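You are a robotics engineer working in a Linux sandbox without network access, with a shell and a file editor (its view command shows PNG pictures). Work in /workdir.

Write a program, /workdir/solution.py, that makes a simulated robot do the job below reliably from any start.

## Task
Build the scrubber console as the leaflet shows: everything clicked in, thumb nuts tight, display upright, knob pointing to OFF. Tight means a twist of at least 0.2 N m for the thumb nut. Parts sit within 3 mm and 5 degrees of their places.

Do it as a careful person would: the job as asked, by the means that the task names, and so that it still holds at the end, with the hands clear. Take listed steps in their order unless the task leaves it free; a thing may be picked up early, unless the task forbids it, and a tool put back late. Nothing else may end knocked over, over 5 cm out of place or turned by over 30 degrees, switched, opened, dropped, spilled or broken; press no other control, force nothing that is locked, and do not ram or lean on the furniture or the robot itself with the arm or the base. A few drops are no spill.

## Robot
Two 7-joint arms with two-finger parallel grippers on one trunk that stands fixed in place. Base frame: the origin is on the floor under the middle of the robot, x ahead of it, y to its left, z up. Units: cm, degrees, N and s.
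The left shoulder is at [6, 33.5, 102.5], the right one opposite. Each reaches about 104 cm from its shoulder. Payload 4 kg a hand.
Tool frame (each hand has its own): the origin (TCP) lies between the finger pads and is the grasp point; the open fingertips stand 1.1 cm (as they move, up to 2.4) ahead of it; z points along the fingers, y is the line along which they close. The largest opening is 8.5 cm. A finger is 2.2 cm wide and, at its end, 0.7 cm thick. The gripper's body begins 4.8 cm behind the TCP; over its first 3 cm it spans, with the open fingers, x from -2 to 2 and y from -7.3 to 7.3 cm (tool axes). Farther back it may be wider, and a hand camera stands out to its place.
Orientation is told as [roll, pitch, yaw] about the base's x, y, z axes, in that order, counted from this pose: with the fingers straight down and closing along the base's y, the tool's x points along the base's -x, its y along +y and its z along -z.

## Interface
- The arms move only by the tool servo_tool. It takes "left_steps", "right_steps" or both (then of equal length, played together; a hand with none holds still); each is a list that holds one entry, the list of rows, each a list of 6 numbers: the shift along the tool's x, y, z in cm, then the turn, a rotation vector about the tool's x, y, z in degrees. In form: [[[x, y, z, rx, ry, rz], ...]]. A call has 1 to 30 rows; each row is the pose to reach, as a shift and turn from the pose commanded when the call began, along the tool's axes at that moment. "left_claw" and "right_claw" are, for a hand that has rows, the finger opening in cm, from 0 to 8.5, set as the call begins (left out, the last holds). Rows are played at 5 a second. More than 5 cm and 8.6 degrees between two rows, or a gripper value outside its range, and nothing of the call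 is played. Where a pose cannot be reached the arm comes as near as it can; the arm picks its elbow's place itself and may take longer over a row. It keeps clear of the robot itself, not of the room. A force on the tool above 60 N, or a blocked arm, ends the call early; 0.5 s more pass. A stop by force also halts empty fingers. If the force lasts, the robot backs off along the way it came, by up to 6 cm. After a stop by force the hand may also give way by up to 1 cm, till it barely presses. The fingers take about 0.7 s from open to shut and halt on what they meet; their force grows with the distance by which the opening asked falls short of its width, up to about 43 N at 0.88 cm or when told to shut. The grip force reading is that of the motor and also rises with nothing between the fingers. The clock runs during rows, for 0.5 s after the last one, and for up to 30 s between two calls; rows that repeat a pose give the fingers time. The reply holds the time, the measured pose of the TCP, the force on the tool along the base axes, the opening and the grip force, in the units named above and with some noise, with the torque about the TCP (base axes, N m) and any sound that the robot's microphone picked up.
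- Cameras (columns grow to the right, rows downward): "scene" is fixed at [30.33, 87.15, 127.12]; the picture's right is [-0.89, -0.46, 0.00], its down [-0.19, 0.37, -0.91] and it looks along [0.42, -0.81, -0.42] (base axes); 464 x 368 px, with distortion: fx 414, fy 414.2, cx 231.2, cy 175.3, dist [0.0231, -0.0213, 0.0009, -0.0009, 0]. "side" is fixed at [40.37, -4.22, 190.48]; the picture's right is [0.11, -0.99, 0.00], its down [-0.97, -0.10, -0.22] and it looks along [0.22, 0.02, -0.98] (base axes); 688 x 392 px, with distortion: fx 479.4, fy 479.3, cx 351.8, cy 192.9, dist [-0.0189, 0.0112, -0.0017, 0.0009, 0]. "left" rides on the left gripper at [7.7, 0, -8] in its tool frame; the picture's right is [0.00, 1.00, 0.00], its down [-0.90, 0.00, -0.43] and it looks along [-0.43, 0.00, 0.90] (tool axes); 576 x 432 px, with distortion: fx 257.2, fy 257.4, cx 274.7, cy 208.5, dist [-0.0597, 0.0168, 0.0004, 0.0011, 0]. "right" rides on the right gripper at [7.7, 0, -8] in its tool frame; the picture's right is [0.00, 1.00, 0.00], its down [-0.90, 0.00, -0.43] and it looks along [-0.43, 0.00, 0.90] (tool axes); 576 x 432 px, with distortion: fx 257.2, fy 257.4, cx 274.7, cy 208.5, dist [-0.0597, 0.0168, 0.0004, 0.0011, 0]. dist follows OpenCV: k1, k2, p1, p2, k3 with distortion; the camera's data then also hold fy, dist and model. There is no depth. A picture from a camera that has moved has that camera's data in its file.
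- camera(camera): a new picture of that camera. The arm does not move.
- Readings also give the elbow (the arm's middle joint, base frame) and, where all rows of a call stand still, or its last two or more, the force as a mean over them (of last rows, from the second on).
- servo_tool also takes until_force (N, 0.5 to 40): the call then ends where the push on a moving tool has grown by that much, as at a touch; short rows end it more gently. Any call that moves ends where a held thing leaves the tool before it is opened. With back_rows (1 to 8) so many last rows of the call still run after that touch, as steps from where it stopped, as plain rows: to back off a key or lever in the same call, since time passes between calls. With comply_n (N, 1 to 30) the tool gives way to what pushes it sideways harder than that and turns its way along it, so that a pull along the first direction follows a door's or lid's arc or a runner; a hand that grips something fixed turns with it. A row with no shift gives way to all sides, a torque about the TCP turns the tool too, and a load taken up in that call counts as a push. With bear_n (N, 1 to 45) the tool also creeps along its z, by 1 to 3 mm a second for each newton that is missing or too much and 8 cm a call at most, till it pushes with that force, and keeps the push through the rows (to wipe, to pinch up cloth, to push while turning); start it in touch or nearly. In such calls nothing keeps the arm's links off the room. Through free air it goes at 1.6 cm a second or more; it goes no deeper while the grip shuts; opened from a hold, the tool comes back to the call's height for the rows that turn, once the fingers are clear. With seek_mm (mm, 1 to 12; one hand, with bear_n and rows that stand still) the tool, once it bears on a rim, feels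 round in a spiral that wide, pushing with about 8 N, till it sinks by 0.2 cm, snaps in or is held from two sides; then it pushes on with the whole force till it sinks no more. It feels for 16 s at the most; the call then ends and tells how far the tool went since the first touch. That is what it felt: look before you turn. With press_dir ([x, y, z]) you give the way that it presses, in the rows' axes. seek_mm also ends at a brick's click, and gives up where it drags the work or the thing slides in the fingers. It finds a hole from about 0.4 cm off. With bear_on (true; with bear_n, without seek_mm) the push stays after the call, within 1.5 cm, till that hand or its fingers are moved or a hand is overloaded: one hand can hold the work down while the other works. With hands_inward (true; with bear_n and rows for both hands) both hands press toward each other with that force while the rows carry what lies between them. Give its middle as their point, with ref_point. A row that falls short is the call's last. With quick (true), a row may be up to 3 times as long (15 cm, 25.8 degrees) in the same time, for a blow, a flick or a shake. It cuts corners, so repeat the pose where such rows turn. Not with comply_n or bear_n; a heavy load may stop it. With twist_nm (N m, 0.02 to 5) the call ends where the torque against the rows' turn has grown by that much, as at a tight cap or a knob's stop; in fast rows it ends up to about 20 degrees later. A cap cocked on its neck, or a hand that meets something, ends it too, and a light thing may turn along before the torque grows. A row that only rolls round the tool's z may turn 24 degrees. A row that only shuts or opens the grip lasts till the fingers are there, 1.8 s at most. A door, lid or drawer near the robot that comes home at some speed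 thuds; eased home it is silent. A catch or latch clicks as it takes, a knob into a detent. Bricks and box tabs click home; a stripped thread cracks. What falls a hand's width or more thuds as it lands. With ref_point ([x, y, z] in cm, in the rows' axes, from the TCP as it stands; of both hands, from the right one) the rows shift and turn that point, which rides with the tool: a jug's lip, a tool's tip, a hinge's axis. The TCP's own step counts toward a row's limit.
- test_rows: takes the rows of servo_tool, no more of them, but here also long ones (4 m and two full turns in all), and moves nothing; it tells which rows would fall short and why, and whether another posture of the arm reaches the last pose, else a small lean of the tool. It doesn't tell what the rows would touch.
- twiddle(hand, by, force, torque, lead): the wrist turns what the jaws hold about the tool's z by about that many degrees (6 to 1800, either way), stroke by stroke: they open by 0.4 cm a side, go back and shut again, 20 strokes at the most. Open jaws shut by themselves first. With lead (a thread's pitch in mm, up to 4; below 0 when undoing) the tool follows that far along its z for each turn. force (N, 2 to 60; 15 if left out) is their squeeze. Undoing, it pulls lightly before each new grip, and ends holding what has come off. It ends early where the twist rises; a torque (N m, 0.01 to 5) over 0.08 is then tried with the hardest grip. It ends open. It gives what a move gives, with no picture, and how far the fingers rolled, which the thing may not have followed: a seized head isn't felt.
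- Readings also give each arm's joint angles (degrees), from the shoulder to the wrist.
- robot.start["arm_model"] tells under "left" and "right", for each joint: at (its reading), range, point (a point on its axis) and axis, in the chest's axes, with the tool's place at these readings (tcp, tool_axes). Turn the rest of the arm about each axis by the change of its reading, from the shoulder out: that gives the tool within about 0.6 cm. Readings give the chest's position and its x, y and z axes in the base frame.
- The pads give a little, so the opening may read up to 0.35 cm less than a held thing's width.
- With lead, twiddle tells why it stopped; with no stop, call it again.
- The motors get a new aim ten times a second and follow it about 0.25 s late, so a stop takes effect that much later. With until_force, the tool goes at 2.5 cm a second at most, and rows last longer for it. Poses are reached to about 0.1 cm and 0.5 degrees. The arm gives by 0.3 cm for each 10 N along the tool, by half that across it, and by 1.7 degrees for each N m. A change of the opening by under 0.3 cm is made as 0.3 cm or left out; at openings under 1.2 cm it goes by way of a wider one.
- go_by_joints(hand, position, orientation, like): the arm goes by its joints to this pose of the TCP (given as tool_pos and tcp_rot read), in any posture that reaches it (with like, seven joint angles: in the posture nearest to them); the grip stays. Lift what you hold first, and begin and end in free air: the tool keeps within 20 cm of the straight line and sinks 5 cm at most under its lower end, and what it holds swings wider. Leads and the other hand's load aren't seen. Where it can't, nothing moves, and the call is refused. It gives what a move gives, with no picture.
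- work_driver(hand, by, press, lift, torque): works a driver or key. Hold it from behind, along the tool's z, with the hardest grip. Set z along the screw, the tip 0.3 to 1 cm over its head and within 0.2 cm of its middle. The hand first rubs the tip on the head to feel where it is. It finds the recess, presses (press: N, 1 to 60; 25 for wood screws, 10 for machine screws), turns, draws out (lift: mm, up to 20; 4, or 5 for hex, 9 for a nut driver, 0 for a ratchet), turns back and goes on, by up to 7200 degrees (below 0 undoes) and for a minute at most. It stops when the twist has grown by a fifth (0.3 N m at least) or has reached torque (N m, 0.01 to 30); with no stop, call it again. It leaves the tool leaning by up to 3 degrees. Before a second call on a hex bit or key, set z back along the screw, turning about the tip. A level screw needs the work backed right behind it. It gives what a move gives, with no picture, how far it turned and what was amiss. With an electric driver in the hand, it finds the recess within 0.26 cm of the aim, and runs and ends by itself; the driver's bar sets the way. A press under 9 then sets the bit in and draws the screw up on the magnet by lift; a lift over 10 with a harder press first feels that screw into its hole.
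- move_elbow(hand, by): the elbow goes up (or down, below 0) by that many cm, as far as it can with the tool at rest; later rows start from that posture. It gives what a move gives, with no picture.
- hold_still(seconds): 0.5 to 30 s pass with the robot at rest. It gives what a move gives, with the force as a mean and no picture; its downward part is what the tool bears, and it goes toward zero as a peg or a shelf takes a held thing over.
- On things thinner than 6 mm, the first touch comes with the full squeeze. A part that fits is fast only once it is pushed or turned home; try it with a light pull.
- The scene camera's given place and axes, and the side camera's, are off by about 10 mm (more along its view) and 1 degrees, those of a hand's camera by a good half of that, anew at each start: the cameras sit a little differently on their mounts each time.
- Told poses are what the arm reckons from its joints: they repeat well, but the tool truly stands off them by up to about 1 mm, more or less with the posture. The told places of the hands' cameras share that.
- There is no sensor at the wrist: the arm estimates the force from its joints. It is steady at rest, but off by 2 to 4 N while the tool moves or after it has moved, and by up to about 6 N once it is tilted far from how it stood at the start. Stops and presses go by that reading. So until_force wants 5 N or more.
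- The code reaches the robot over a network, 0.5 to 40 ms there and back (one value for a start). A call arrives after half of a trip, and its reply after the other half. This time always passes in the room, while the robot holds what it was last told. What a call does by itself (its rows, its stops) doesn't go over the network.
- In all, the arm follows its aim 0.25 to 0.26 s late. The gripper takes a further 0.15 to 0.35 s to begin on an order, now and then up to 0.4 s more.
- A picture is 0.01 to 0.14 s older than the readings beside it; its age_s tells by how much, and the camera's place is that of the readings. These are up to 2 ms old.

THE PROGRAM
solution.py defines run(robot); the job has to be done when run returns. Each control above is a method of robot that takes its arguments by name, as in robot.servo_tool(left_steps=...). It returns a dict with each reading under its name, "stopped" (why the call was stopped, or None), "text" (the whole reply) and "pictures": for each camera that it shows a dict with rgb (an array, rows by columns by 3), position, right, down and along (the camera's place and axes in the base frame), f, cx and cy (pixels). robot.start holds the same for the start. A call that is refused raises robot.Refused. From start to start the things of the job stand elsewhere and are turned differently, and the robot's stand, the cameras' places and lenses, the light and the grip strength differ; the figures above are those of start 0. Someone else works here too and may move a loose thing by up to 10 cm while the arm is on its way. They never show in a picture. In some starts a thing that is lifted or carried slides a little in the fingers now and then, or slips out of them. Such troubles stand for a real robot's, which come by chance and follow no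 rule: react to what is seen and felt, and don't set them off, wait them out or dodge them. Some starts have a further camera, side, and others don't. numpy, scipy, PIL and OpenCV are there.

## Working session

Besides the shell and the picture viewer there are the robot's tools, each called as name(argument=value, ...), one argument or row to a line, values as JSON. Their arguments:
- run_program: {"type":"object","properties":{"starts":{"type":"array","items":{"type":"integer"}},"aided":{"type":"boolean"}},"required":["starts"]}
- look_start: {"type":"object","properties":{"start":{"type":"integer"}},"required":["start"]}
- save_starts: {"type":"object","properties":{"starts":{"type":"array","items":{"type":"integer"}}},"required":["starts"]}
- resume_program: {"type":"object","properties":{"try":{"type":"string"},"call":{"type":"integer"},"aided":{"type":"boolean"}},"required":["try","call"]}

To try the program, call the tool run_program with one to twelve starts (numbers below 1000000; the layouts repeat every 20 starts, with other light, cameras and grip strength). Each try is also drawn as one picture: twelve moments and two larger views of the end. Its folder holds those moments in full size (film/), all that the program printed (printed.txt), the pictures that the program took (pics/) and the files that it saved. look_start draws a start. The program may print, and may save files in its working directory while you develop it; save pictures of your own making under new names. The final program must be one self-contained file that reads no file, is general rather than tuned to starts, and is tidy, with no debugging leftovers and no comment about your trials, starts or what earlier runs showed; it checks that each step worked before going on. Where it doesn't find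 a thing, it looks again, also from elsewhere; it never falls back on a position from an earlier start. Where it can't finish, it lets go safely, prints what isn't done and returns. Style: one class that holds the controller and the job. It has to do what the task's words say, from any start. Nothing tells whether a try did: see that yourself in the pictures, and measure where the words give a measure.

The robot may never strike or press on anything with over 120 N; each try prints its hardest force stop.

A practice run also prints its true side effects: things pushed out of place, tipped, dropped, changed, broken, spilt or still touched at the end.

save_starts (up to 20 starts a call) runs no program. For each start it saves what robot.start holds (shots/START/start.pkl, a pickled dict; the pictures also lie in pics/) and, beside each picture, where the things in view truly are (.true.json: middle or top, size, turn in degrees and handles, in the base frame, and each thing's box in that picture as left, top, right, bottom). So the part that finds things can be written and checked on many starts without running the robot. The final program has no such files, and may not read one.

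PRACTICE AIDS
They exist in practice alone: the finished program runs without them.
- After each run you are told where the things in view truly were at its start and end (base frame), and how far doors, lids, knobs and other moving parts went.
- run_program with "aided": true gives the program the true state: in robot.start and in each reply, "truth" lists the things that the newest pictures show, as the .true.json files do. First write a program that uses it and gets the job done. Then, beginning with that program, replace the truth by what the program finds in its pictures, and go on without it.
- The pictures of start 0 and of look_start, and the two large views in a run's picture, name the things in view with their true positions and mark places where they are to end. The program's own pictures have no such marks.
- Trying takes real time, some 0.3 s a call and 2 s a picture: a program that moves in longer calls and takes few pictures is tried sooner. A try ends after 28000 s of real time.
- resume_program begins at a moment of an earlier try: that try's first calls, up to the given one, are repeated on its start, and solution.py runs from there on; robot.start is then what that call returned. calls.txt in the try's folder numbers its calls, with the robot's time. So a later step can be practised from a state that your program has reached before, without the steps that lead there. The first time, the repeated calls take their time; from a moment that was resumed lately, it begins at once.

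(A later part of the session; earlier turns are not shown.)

```bash
cd /workdir && ls && wc -l src/* && cat mk.sh lg.sh
```

```text
base.py
cal0.pkl
calib.py
cals.pkl
cfg.json
dev.py
efit.py
ex1.py
ex2.py
ex3.py
ex4.py
ex5.py
exp.py
g1.py
lg.sh
meas.py
mk.sh
mont.py
ortho_all.py
pics
prof.py
runs
shots
solution.py
src
start0
t_cal.py
t_close.py
t_common.py
t_det.py
t_knob.py
t_ov.py
t_p.py
t_sl.py
v
  148 src/a_models.py
  405 src/b_vision.py
  508 src/c_job.py
  107 src/z_dev.py
 1168 total
#!/bin/sh
# dev build: mk.sh UPTO [state] [skip list] [extra json]
cd /workdir; cat src/a_models.py src/b_vision.py src/c_job.py src/z_dev.py > solution.py; python -c "import ast;ast.parse(open('solution.py').read())"; python -m pyflakes solution.py 2>/dev/null | head
[ -n "$1" ] && echo "{\"upto\": $1, \"state\": \"$2\", \"skip\": [$3]${4:+, $4}}" > cfg.json; cat cfg.json
#!/bin/sh
# compact log: lg.sh run [from-pattern]
sed -n "/${2:-=====}/,\$p" /workdir/runs/$1/log.txt | python -c "
import sys,re
for l in sys.stdin:
    l=l.rstrip()
    if l.startswith('      rel'): sys.stdout.write(' | '+re.sub(r' +',' ',l.strip())); continue
    l=re.sub(r'M\[[^]]*\] ','',l) if '$M'=='' else l
    l=re.sub(r\"[{}',]\",'',l); l=re.sub(r' +',' ',l)
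    sys.stdout.write('\n'+l[:${W:-200}])
print()"
```

```bash
cd /workdir && cat src/a_models.py
```

```text
"""Builds the scrubber console in the order of its leaflet.

Everything is found with the hand cameras, by fitting simple solid models to the pictures.
Units are cm, degrees and N. A pose is a 4 x 4 matrix. A part's own frame has its origin in the
middle of its foot and z up; on the finished console x runs to the reader's right and y away.
"""
from types import SimpleNamespace as Record

import cv2
import numpy as np
from scipy import fft
from scipy.ndimage import zoom as zoom_array
from scipy.optimize import least_squares
from scipy.spatial.transform import Rotation

# ---------------------------------------------------------------- the parts

BENCH_Z, BENCH_X, BENCH_Y = 74.0, (50.5, 100.0), 68.0
COLOURS = {
    'bench': (125, 160, 138), 'slate': (79, 86, 92), 'rim': (105, 116, 127), 'board': (68, 131, 84),
    'yellow': (232, 208, 70), 'brass': (218, 190, 86), 'red': (202, 74, 66), 'green': (68, 168, 94),
    'blue': (68, 112, 194), 'purple': (144, 97, 196), 'orange': (231, 154, 70),
    'white': (222, 225, 220), 'grey': (166, 175, 174), 'black': (64, 68, 66), 'dark': (30, 30, 24),
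    'screen': (191, 213, 183), 'cream': (203, 208, 187), 'chrome': (180, 191, 184),
}


def disc(r, x=0.0, y=0.0):
    """A circle, as points with their outward normals."""
    a = np.linspace(0, 2 * np.pi, 16 if r < 0.5 else 32, endpoint=False)
    normals = np.c_[np.cos(a), np.sin(a)]
    points = normals * r + (x, y)
    return Record(centre=np.array([x, y]), half=np.zeros(2), r=r, corners=points, points=points, normals=normals)


def oblong(w, h, x=0.0, y=0.0):
    """A rectangle, as its corners and as points along its sides with their outward normals."""
    half = np.array([w, h]) / 2
    points, normals = [], []
    for n in np.array([(1, 0), (0, 1), (-1, 0), (0, -1)]):
        along = np.array([-n[1], n[0]])
        span = abs(along @ half) - 0.22
        for t in np.linspace(-span, span, int(4 * span ** 0.7) + 3) if span > 0 else [0]:
            points.append(n * half + t * along + (x, y))
            normals.append(n)
    corners = half * [(1, 1), (-1, 1), (-1, -1), (1, -1)] + (x, y)
    corners = np.r_[corners, points] if max(w, h) > 6 else corners
    return Record(centre=np.array([x, y]), half=half, r=0.0, corners=corners,
                  points=np.array(points), normals=np.array(normals))


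def block(outline, z0, z1, colour, taper=1.0, edges='top'):
    """A convex piece of a solid. Edges names the outlines that are sharp enough to measure by."""
    def lift(points, z, scale):
        return np.c_[outline.centre + (points - outline.centre) * scale, np.full(len(points), z)]
    levels = [level for word, level in (('top', (z1, taper)), ('foot', (z0, 1.0))) if word in edges]
    return Record(foot=lift(outline.corners, z0, 1.0), top=lift(outline.corners, z1, taper), z0=z0, z1=z1,
                  outline=outline, colour=colour, points=[lift(outline.points, *level) for level in levels],
                  normals=[np.c_[outline.normals, np.zeros(len(outline.normals))] for _ in levels])


def decal(outline, z, colour, edges='top'):
    """A flat patch of colour on a solid's top."""
    return block(outline, z, z, colour, edges=edges)


def solid(colour, blocks, symmetry, **more):
    """Symmetry is the turn that leaves a part looking the same; it is 0 for a round part."""
    corners = np.vstack([np.r_[b.foot, b.top] for b in blocks])
    sharp = [(i, p, n) for i, b in enumerate(blocks) for p, n in zip(b.points, b.normals)]
    return Record(colour=colour, blocks=blocks, symmetry=symmetry, corners=corners,
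                  size=np.ptp(corners, axis=0), radius=np.linalg.norm(corners[:, :2], axis=1).max(),
                  owner=np.concatenate([np.full(len(p), i) for i, p, _ in sharp]),
                  points=np.vstack([p for _, p, _ in sharp]), normals=np.vstack([n for _, _, n in sharp]), **more)


RIM_Z, BOSS_Z, STUD_TOP, PLATE = 5.9, 1.9, 7.5, 0.6
STUDS = ((-11.3, 0.8), (11.3, 0.8))
SOCKETS = ((-5.4, 2.1), (-5.4, -2.1))
HOLDERS = {'yellow': (5.0, -3.1), 'red': (5.0, 0.0), 'green': (5.0, 3.1)}
LENS_HOLES = {'purple': (8.0, 5.4), 'orange': (-8.0, 5.4)}
BUTTON_HOLES = {'white': (4.6, -4.5), 'blue': (-4.6, -4.5), 'green': (-9.2, -4.5)}
WINDOW, SHAFT, COLLAR = (0.0, 5.0), (9.2, -4.5), (0.0, -0.8)


def make_solids():
    bosses = ((-3, 0), (4, 0), (-7.8, 4), (7.8, -4))
    housing = [block(oblong(26, 16), 0, RIM_Z, 'rim'), decal(oblong(25.2, 15.2), RIM_Z, 'slate')]
    housing += [decal(disc(0.6, *at), BOSS_Z, 'rim') for at in bosses]

    board = [block(oblong(17.6, 10), 0, PLATE, 'board')]
    board += [decal(disc(0.37, *at), PLATE, 'dark') for at in ((7.8, 3.2), (-7.8, -4))]
    for at in SOCKETS:
        board += [block(oblong(3.5, 3.5, *at), PLATE, 1.2, 'cream'), decal(oblong(2.9, 2.9, *at), 1.2, 'board', '')]
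    for colour, at in HOLDERS.items():
        board += [block(oblong(2.9, 2.2, *at), PLATE, 1.2, colour), decal(oblong(2.3, 1.6, *at), 1.2, 'board', '')]
    board += [block(oblong(3.42, 5), PLATE, 2.5, 'black', edges='')]
    board += [decal(oblong(0.22, 5, 0.534 * i), 2.5, 'white') for i in range(-3, 4)]

    fascia = [block(oblong(26, 16), 0, PLATE, 'slate'), decal(oblong(8.9, 2.7, *WINDOW), PLATE, 'bench', '')]
    for holes, r in ((LENS_HOLES, 1.31), (BUTTON_HOLES, 1.71)):
        for colour, at in holes.items():
            fascia += [decal(disc(r, *at), PLATE, colour), decal(disc(r - 0.25, *at), PLATE, 'slate')]
    fascia += [block(disc(0.9, *SHAFT), PLATE, 0.78, 'grey'), block(disc(2.1, *COLLAR), PLATE, 1.7, 'yellow'),
               decal(disc(1.13, *COLLAR), 1.7, 'dark')]

    solids = {
        'housing': solid('slate', housing, 360),
        'board': solid('board', board, 360),
        'fascia': solid('slate', fascia, 360),
        'relay': solid('black', [block(oblong(2.8, 2.8), 0, 2.6, 'black', edges='top foot'),
                                 decal(oblong(2.0, 0.4), 2.6, 'grey', '')], 180),
        'nut': solid('brass', [block(disc(0.75), 0, 0.4, 'brass', edges=''),
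                               block(disc(1.32), 0.4, 1.5, 'brass', edges='top foot'),
                               decal(disc(0.34), 1.5, 'dark')], 0),
        'display': solid('screen', [block(oblong(8.8, 2.6), 0, 1.2, 'black', edges='foot'),
                                    block(oblong(9.6, 3.4), 1.2, 2.0, 'black'),
                                    decal(oblong(8.46, 2.46), 2.0, 'screen'),
                                    decal(oblong(4.84, 0.5, -1.37, -0.66), 2.0, 'black')], 360),
        'knob': solid('grey', [block(disc(1.43), 0, 1.55, 'grey'),
                               decal(oblong(0.25, 0.95, 0, 0.7), 1.8, 'red', '')], 360),
        'stop button': solid('red', [block(disc(1.1), 0, 2.0, 'black', edges='foot'),
                                     block(disc(1.45), 2.0, 2.5, 'black', edges=''),
                                     block(disc(1.9), 2.5, 3.6, 'red', edges='foot'),
                                     block(disc(1.9), 3.6, 4.05, 'red', taper=0.84, edges='foot')], 0),
    }
    for colour in HOLDERS:
        solids[colour + ' fuse'] = solid(colour, [block(oblong(2.2, 1.5), 0, 2.5, colour, edges='top foot'),
                                                  decal(oblong(1.44, 0.94), 2.5, 'white'),
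                                                  decal(oblong(0.8, 0.5), 2.5, 'grey', '')], 180)
    for colour in LENS_HOLES:
        solids[colour + ' lens'] = solid(colour, [block(disc(0.8), 0, 1.2, 'black', edges='foot'),
                                                  block(disc(1.05), 1.2, 1.55, 'chrome', edges=''),
                                                  block(disc(1.05), 1.55, 2.05, colour, edges='foot'),
                                                  block(disc(1.05), 2.05, 2.65, colour, taper=0.5, edges='foot')], 0)
    for colour in BUTTON_HOLES:
        solids[colour + ' button'] = solid(colour, [block(disc(1.1), 0, 1.2, 'black', edges='foot'),
                                                    block(disc(1.42), 1.2, 2.05, 'chrome'),
                                                    block(disc(1.15), 2.05, 2.45, colour)], 0)
    return solids


SOLIDS = make_solids()

JIG = solid('slate', [block(oblong(31, 20), 0, 2.6, 'slate'), block(oblong(26, 16), 0, RIM_Z, 'slate')], 360)
WALLS = [block(oblong(*size), 0, RIM_Z, 'rim') for side in (-1, 1)
         for size in ((26, 0.4, 0, 7.8 * side), (0.4, 16, 12.8 * side, 0), (2, 2, 11.3 * side, 0.8))]
WALLS += [block(disc(0.3, *at), 0, STUD_TOP, 'chrome') for at in STUDS] + [block(oblong(26, 16), 0, BOSS_Z, 'rim')]
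```

```bash
cd /workdir && cat src/b_vision.py
```

```text
# ---------------------------------------------------------------- poses

def pose(position=(0, 0, 0), turn=(0, 0, 0)):
    """A pose from a position and a rotation vector in degrees."""
    result = np.eye(4)
    result[:3, :3] = Rotation.from_rotvec(turn, degrees=True).as_matrix()
    result[:3, 3] = position
    return result


def shifted(frame, shift):
    """The pose moved along the base axes."""
    return pose(shift) @ frame


def carry(frame, points):
    return np.asarray(points, float) @ frame[:3, :3].T + frame[:3, 3]


def inverse(frame):
    return np.linalg.inv(frame)


def turn_of(frame):
    return Rotation.from_matrix(frame[:3, :3]).as_rotvec(degrees=True)


def yaw_of(frame):
    return np.degrees(np.arctan2(frame[1, 0], frame[0, 0]))


def lean_of(frame):
    return np.degrees(np.arccos(np.clip(frame[2, 2], -1, 1)))


def wrap(angle, period=360):
    return (angle + period / 2) % period - period / 2


# ---------------------------------------------------------------- pictures

def make_view(picture, correction):
    """A picture with its camera's pose, its colours scaled so that the bench has its usual one."""
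    told = np.eye(4)
    told[:3, :3] = Rotation.from_matrix(np.array([picture[k] for k in ('right', 'down', 'along')]).T).as_matrix()
    told[:3, 3] = picture['position']
    rgb = picture['rgb'].astype(np.float32)
    r, g, b = rgb[::3, ::3].reshape(-1, 3).T
    bench = (g > 1.12 * r) & (g < 1.5 * r) & (g > 1.03 * b) & (g > 90)
    if bench.mean() > 0.03:
        rgb *= np.array(COLOURS['bench'], np.float32) / [np.median(c[bench]) for c in (r, g, b)]
    lens = np.array([[picture['f'], 0, picture['cx']], [0, picture.get('fy', picture['f']), picture['cy']], [0, 0, 1]])
    return Record(rgb=cv2.GaussianBlur(rgb, (0, 0), 0.6), told=told, frame=told @ correction, lens=lens,
                  dist=np.array(picture.get('dist', np.zeros(5)), float), shape=rgb.shape[:2],
                  hidden=np.zeros(rgb.shape[:2], np.uint8), misfits={})


def project(view, points, frame=None):
    """The pixels of points given in the base frame, as seen from the view's pose or another."""
    frame = view.frame if frame is None else frame
    local = (np.reshape(points, (-1, 3)) - frame[:3, 3]) @ frame[:3, :3]
    x, y = np.clip(local[:, :2] / np.maximum(local[:, 2:], 0.5), -3, 3).T
    k1, k2, p1, p2, k3 = view.dist
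    r2 = np.minimum(x * x + y * y, 3)
    gain = 1 + r2 * (k1 + r2 * (k2 + r2 * k3))
    bent = np.c_[x * gain + 2 * p1 * x * y + p2 * (r2 + 2 * x * x), y * gain + p1 * (r2 + 2 * y * y) + 2 * p2 * x * y]
    return bent * np.diag(view.lens)[:2] + view.lens[:2, 2]


def back_project(view, pixel, z):
    """The point at height z that a pixel shows."""
    x, y = cv2.undistortPoints(np.array([[pixel]], float), view.lens, view.dist)[0, 0]
    ray = view.frame[:3, :3] @ (x, y, 1)
    return view.frame[:3, 3] + ray * (z - view.frame[2, 3]) / min(ray[2], -0.05)


def pixels_per_cm(view, point):
    return view.lens[0, 0] / max(carry(inverse(view.frame), point)[2], 3)


def misfit(view, colour):
    """How far each pixel is from a colour under any usual shading: 0 fits, 1 is another colour."""
    if colour not in view.misfits:
        tint = np.array(COLOURS[colour], np.float32)
        low, high = {'bench': (0.55, 1.15), 'white': (0.85, 1.3), 'screen': (0.85, 1.3), 'chrome': (0.45, 1.3),
                     'dark': (0.0, 2.2), 'black': (0.3, 1.5), 'slate': (0.55, 1.5), 'rim': (0.45, 1.2),
                     'grey': (0.55, 1.12)}.get(colour, (0.5, 1.25))
        shade = np.clip(view.rgb @ (tint / (tint @ tint)), low, high)
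        off = np.linalg.norm(view.rgb - shade[..., None] * tint, axis=2)
        room = np.linalg.norm(view.rgb, axis=2) * (0.09 if colour == 'bench' else 0.2) + 6
        view.misfits[colour] = np.minimum(off / room, 1)
    return view.misfits[colour]


def fill(image, pixels, value):
    cv2.fillConvexPoly(image, cv2.convexHull(np.round(pixels * 16).astype(np.int32)), int(value), shift=4)


def draw(view, shape, frame, corner=(0, 0), size=None, zoom=1.0):
    """A picture of a solid: 0 beside it, 2 i + 1 on the side of its block i and 2 i + 2 on the top."""
    image = np.zeros(view.shape if size is None else size, np.uint8)
    eye = carry(inverse(frame), view.frame[:3, 3])
    order = list(enumerate(shape.blocks))
    for i, b in order if eye[2] > shape.size[2] / 2 else order[::-1]:
        pixels = (project(view, carry(frame, np.r_[b.foot, b.top])) - corner) * zoom
        if b.z1 > b.z0:
            fill(image, pixels, 2 * i + 1)
        if eye[2] > b.z1:
            fill(image, pixels[len(b.foot):], 2 * i + 2)
    return image


def cut(image, corner, size):
    """A part of an image, with zeros where it reaches over the border."""
    move = np.float32([[1, 0, -corner[0]], [0, 1, -corner[1]]])
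    return cv2.warpAffine(image, move, (int(size[1]), int(size[0])), flags=cv2.INTER_NEAREST)


def grow(mask, by):
    return cv2.dilate(mask.astype(np.uint8), cv2.getStructuringElement(cv2.MORPH_ELLIPSE, (2 * int(by) + 1,) * 2)) > 0


def match(view, shape, frames, behind, leeway):
    """The best of the given poses of a solid, each also tried shifted sideways by up to leeway.

    Behind is each pixel's misfit to what would be seen without the solid. The result tells the
    pose, the area that it explains, and the shares that fit, that lie clear around it and are seen.
    """
    seen = (view.hidden == 0).astype(np.float32)
    middle = carry(frames[0], (0, 0, shape.size[2] / 2))
    scale = pixels_per_cm(view, middle)
    step = max(1, int(shape.radius * scale / 40))
    pad = int(leeway * scale / step) + 1
    outline = np.vstack([project(view, carry(f, shape.corners)) for f in frames])
    corner = np.floor(outline.min(0)).astype(int) - 8
    size = (np.ceil(outline.max(0) + 8 - corner)[::-1] // step + 1).astype(int)
    if max(size) > 400:
        return None
    wide = (size + 2 * pad) * step

    def window(image):
        return cv2.resize(cut(image, corner - pad * step, wide), tuple(wide[::-1] // step),
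                          interpolation=cv2.INTER_AREA)
    grid = [fft.next_fast_len(int(n), real=True) for n in size + 2 * pad]
    spectra = {c: fft.rfft2(window((behind - misfit(view, c)) * seen), grid) for c in {b.colour for b in shape.blocks}}
    masks = {c: np.array([0] + [b.colour == c for b in shape.blocks for _ in range(2)], np.float32) for c in spectra}
    best = None
    for frame in frames:
        image = draw(view, shape, frame, corner + (step - 1) / 2, size, 1 / step)
        total = fft.irfft2(sum(spectra[c] * fft.rfft2(masks[c][image], grid).conj() for c in spectra), grid)
        _, top, _, at = cv2.minMaxLoc(total[:2 * pad + 1, :2 * pad + 1])
        if best is None or top > best[0]:
            best = top, at, frame, image > 0
    top, (u, v), frame, body = best
    seen, clear = (window(a)[v:v + size[0], u:u + size[1]] for a in (seen, (1 - behind) * seen))
    halo = grow(body, 0.45 * scale / step + 1) & ~grow(body, 0.1 * scale / step + 1)
    middle = carry(frame, (0, 0, shape.size[2] / 2))
    shift = back_project(view, project(view, middle)[0] + (np.array([u, v]) - pad) * step, middle[2]) - middle
    return Record(frame=shifted(frame, shift), area=top * (step / scale) ** 2, fit=top / max(seen[body].sum(), 1),
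                  clear=clear[halo].sum() / max(seen[halo].sum(), 1), seen=seen[body].sum() / max(body.sum(), 1))


def patches(view, shape, behind, z):
    """Points at height z where enough of a solid's main colour is seen to be that solid, the best first."""
    mask = (misfit(view, shape.colour) < behind - 0.3) & (view.hidden == 0)
    width = np.sqrt(shape.size[0] * shape.size[1]) * view.lens[0, 0] / max(view.frame[2, 3] - z, 8)
    step = max(1, int(width / 10))
    share = cv2.resize(mask.astype(np.float32), None, fx=1 / step, fy=1 / step, interpolation=cv2.INTER_AREA)
    share = cv2.GaussianBlur(share, (0, 0), 0.4 * width / step, borderType=cv2.BORDER_CONSTANT)
    peaks = np.argwhere((share == cv2.dilate(share, np.ones((5, 5)))) & (share > 0.12))
    points = [back_project(view, (np.array([u, v]) + 0.5) * step, z)
              for v, u in sorted(peaks, key=lambda at: -share[tuple(at)])]
    return [p for p in points if BENCH_X[0] < p[0] < BENCH_X[1] and abs(p[1]) < BENCH_Y]


def hide(view, shape, frame, margin=3):
    view.hidden |= grow(draw(view, shape, frame), margin).astype(np.uint8)


def follow_pointer(view, frame):
    """The pose of a knob-sized part, turned so that its y runs along the red mark on its top; None if it has none."""
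    shape = SOLIDS['knob']
    rows, columns = np.nonzero(grow(draw(view, shape, frame) == 0, 1) == 0)
    r, g, b = view.rgb[rows, columns].T
    redness = np.maximum(r - np.maximum(g, b) - 15, 0)
    top = carry(frame, (0, 0, shape.size[2]))
    if redness.sum() < 1.5 * pixels_per_cm(view, top) ** 2 or np.count_nonzero(redness) < 3:
        return None
    pixels = np.c_[columns, rows][redness > 0]
    mark = carry(inverse(frame), [back_project(view, pixel, top[2]) for pixel in pixels])[:, :2]
    along = np.linalg.eigh(np.cov(mark.T, aweights=redness[redness > 0]))[1][:, 1]
    x, y = along * np.sign(along @ mark.mean(0))
    return frame @ pose(turn=(0, 0, np.degrees(np.arctan2(-x, y))))


def candidates(view, kind, behind):
    """Where a part of this kind may stand on the bench in a view."""
    shape = SOLIDS[kind]
    large = shape.radius > 4
    yaws = [0] if kind == 'knob' else np.arange(0, shape.symmetry or 1, 6 if large else 12)
    found = []
    for x, y, _ in patches(view, shape, behind, BENCH_Z + 0.8 * shape.size[2])[:2 if large else 8]:
        frames = [pose((x, y, BENCH_Z), (0, 0, yaw)) for yaw in yaws]
        m = match(view, shape, frames, behind, 1.0 + 0.25 * shape.radius)
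        if m is None or m.seen < 0.55 or m.fit < 0.25 or m.clear < 0.6:
            continue
        if kind in ('knob', 'white button'):
            pointed = follow_pointer(view, m.frame)
            if (pointed is None) == (kind == 'knob'):
                continue
            m.frame = m.frame if pointed is None else pointed
        found.append(Record(kind=kind, **vars(m)))
    return found


def gaps(points, frame, blocks):
    """The least distance from some points to each block, which counts as filled down to the bench."""
    local = carry(inverse(frame), points)
    result = []
    for b in blocks:
        over = abs(local[:, :2] - b.outline.centre) - b.outline.half
        beside = np.linalg.norm(np.maximum(over, 0), axis=1) + np.minimum(over.max(1), 0) - b.outline.r
        both = np.c_[beside, local[:, 2] - b.z1]
        result.append((np.linalg.norm(np.maximum(both, 0), axis=1) + np.minimum(both.max(1), 0)).min())
    return result


def overlap(one, other):
    """Whether two sightings claim the same piece of the bench."""
    small, large = sorted((one, other), key=lambda part: SOLIDS[part.kind].radius)
    return min(gaps(small.frame[None, :3, 3], large.frame, SOLIDS[large.kind].blocks)) < 0.4


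def vacant(view, part):
    """Whether a view shows bare bench where a part was seen before."""
    body = (draw(view, SOLIDS[part.kind], part.frame) > 0) & (view.hidden == 0)
    return body.sum() > 150 and misfit(view, 'bench')[body].mean() < 0.35


def spot(view, kinds):
    """The parts of these kinds that stand on the bench in a view, the large ones masked off for the small."""
    behind = misfit(view, 'bench')
    view = Record(**{**vars(view), 'hidden': view.hidden.copy()})
    found = []
    for group in (['fascia'], ['board'], ['display'], [kind for kind in SOLIDS if SOLIDS[kind].radius < 4]):
        options = [m for kind in group if kind in kinds for m in candidates(view, kind, behind)]
        for m in sorted(options, key=lambda m: -m.area * m.clear):
            if not any(overlap(m, other) for other in found):
                found.append(m)
                hide(view, SOLIDS[m.kind], m.frame)
    return found


def find_edges(view, shape, frame, camera, reach):
    """For each sharp edge point of a solid that is in sight, where the picture shows that edge."""
    view = Record(**{**vars(view), 'frame': camera})
    points = carry(frame, shape.points)
    at = project(view, points)
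    along = project(view, points + 0.01 * np.cross((0, 0, 1), shape.normals) @ frame[:3, :3].T) - at
    normal = along[:, ::-1] * (1, -1) / (np.linalg.norm(along, axis=1, keepdims=True) + 1e-9)
    normal *= np.sign(np.sum((project(view, points + 0.01 * shape.normals @ frame[:3, :3].T) - at) * normal, 1))[:, None]

    def sample(image, offsets, way=cv2.INTER_NEAREST, zoom=1, border=0):
        where = ((at[:, None] + np.asarray(offsets)[None, :, None] * normal[:, None]) * zoom).astype(np.float32)
        return cv2.remap(image, where[..., 0], where[..., 1], way, borderValue=border)
    inner, outer = sample(draw(view, shape, frame, size=np.array(view.shape) * 2, zoom=2), (-1, 1), zoom=2).T.astype(int)
    visible = ((inner - 1) // 2 == shape.owner) & (outer < inner)
    visible &= sample(view.hidden, (-2, 0, 2), border=1).max(1) == 0

    offsets = np.arange(-reach - 1, reach + 1.01, 0.25)
    profile = sample(view.rgb, offsets, cv2.INTER_CUBIC)
    tints = np.array([(0, 0, 0)] + [np.array(COLOURS[b.colour]) * k for b in shape.blocks for k in (0.6, 1.0)])
    contrast = np.where(outer[:, None] > 0, tints[outer], profile[:, -4:].mean(1)) - tints[inner]
    visible &= np.linalg.norm(contrast, axis=1) > 25
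    contrast /= np.linalg.norm(contrast, axis=1, keepdims=True) + 1e-9
    level = np.einsum('nsc,nc->ns', profile, contrast)
    slope, offsets = level[:, 4:] - level[:, :-4], offsets[2:-2]
    peak = (slope[:, 1:-1] >= slope[:, :-2]) & (slope[:, 1:-1] >= slope[:, 2:])
    k = np.argmax(peak * slope[:, 1:-1] * np.exp(-0.5 * (offsets[1:-1] / reach) ** 2), axis=1) + 1
    a, b, c = (slope[np.arange(len(k)), k + i] for i in (-1, 0, 1))
    found = visible & (b >= a) & (b >= c) & (b > 5)
    offset = offsets[k] + 0.125 * (a - c) / np.minimum(a - 2 * b + c, -1e-6)
    return Record(points=shape.points[found], pixels=(at + offset[:, None] * normal)[found], normals=normal[found],
                  expected=visible.sum())


def fit_edges(views, shape, place, spread, reaches):
    """Least squares fit of a solid's edges to some views.

    Place(x, view) gives the poses of the solid and the camera for the unknowns x, which are
    expected within spread of 0. Returns x and the share of the edges that lie where they should.
    """
    spread = np.asarray(spread, float)
    x = np.zeros(len(spread))
    for reach in reaches:
        edges = [find_edges(view, shape, *place(x, view), reach) for view in views]

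        def misses(at):
            rows = []
            for view, e in zip(views, edges):
                frame, camera = place(at, view)
                rows.append(np.sum((project(view, carry(frame, e.points), camera) - e.pixels) * e.normals, 1))
            return np.concatenate(rows)
        miss = misses(x)
        slopes = np.array([(misses(x + d) - miss) * 1e3 for d in np.diag(spread) * 1e-3]).T
        step = np.zeros(len(x))
        for width in (1.0, 0.6, 0.35, 0.25):
            weights = 1 / (1 + ((miss + slopes @ step) / (width * reach)) ** 2)
            weighted = slopes.T * weights
            step = -np.linalg.solve(weighted @ slopes + np.eye(len(x)), weighted @ miss + x / spread)
        x = x + step * spread
    return x, np.sum(abs(misses(x)) < 0.8) / max(sum(e.expected for e in edges), 12)


def refine(view, shape, frame, spread, reaches=(3, 2, 1.5), axes=None):
    """A solid's pose corrected by its edges, within spread along and about its own or the given axes."""
    pivot = pose(carry(frame, (0, 0, shape.size[2])))
    pivot[:3, :3] = (frame if axes is None else axes)[:3, :3]
    local = inverse(pivot) @ frame

    def place(x, seen):
        return pivot @ pose(x[:3], x[3:]) @ local, seen.frame
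    x, share = fit_edges([view], shape, place, spread, reaches)
    frame = place(x, view)[0]
    pointed = follow_pointer(view, frame) if shape is SOLIDS['knob'] else None
    return frame if pointed is None else pointed, share


def find_housing(view):
    """The housing's pose as one view shows it, or None."""
    shape, behind = SOLIDS['housing'], misfit(view, 'bench')
    options = [match(view, shape, [pose((x, y, BENCH_Z), (0, 0, yaw)) for yaw in range(-135, -44, 3)], behind, 4)
               for x, y, _ in patches(view, shape, behind, BENCH_Z + RIM_Z)[:3]]
    fits = [refine(view, shape, m.frame, (1, 1, 0.5, 0.3, 0.3, 2), (8, 5, 3, 2)) for m in options if m]
    frame, share = max(fits, key=lambda fit: fit[1], default=(None, 0))
    return frame if share > 0.7 else None


def calibrate(views, sightings):
    """The camera's error on its mount and the housing's pose, from its poses as some views show it."""
    shape, level = SOLIDS['housing'], pose(sightings[0][:3, 3], (0, 0, yaw_of(sightings[0])))
    spread = np.array([0.5] * 3 + [0.7] * 3 + [1, 1, 0.5, 0.03, 0.03, 2])

    def place(x, view):
        return level @ pose(x[6:9], x[9:]), view.told @ pose(x[:3], x[3:6])

    def disagreement(x):
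        rows = [0.1 * x / spread]
        for view, sighting in zip(views, sightings):
            housing, camera = place(x, view)
            seen = camera @ inverse(view.frame) @ sighting
            rows.append((carry(seen, shape.corners[:8]) - carry(housing, shape.corners[:8])).ravel())
        return np.concatenate(rows)
    rough = least_squares(disagreement, np.zeros(12)).x
    x, share = fit_edges(views, shape, lambda x, view: place(rough + x, view), 0.6 * spread, (7, 5, 3, 2, 1.5, 1.5))
    x += rough
    return pose(x[:3], x[3:6]), level @ pose(x[6:9], x[9:]), share


# ---------------------------------------------------------------- the gripper

CAMERA_ON_TOOL = np.array([[0, -0.902, -0.432, 7.7], [1, 0, 0, 0], [0, -0.432, 0.902, -8.0], [0, 0, 0, 1]])
WRIST_BACK, ARM_LENGTH = 31.0, 73.5


def fingertip(width):
    """How far the fingertips stand ahead of the TCP at an opening."""
    return np.sqrt(5.68 ** 2 - (width / 2 - 0.544) ** 2) - 3.2


def gripper_boxes(width):
    """The gripper as convex pieces, each the corners of two rectangles in the tool's frame."""
    tip, y = fingertip(width), width / 2
    finger = [(tip, 1.1, y, y + 0.75), (tip - 2.2, 1.1, y, y + 1.2), (tip - 3.8, 1.1, y, y + 2.0)]
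    links = [(tip - 3.8, 2.0, y, y + 2.4), (tip - 5.0, 2.0, y, y + 3.2), (-8.0, 2.0, 0.5, 6.9)]
    pieces = [[(x * w, side * b, z) for z, w, *bounds in pair for x in (-1, 1) for b in bounds]
              for side in (-1, 1) for chain in (finger, links) for pair in zip(chain, chain[1:])]
    palm = [(x * w, b * h, z) for z, w, h in ((-4.8, 2.0, 2.0), (-8.0, 3.8, 3.8)) for x in (-1, 1) for b in (-1, 1)]
    return np.array(pieces + [palm])


def gripper_mask(view, width, margin):
    tool = view.told @ inverse(CAMERA_ON_TOOL)
    mask = np.zeros(view.shape, np.uint8)
    for piece in gripper_boxes(width):
        fill(mask, project(view, carry(tool, piece)), 1)
    return grow(mask, margin).astype(np.uint8)


def gripper_points(width):
    """Points all over the gripper, in the tool's frame."""
    grids = [zoom_array(piece.reshape(2, 2, 2, 3), (3, 2.5, 1.5, 1), order=1) for piece in gripper_boxes(width)]
    return np.reshape(grids, (-1, 3))


def attitude(heading, tilt):
    """The tool with its fingers down and tilted towards the heading, its camera on that side."""
    return pose(turn=(0, 0, heading)) @ pose(turn=(0, -tilt, 0)) @ np.diag([1.0, -1, -1, 1])


def grip_pose(grip, heading, tilt):
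    """The tool's pose in a part's frame. The tilted pads hold the part close to their lowest corner."""
    corner = pose((-1.1, 0, fingertip(grip.width)))
    return pose(turn=(0, 0, 90 + heading)) @ shifted(attitude(0, tilt), (-grip.ahead, 0, grip.low)) @ inverse(corner)
```

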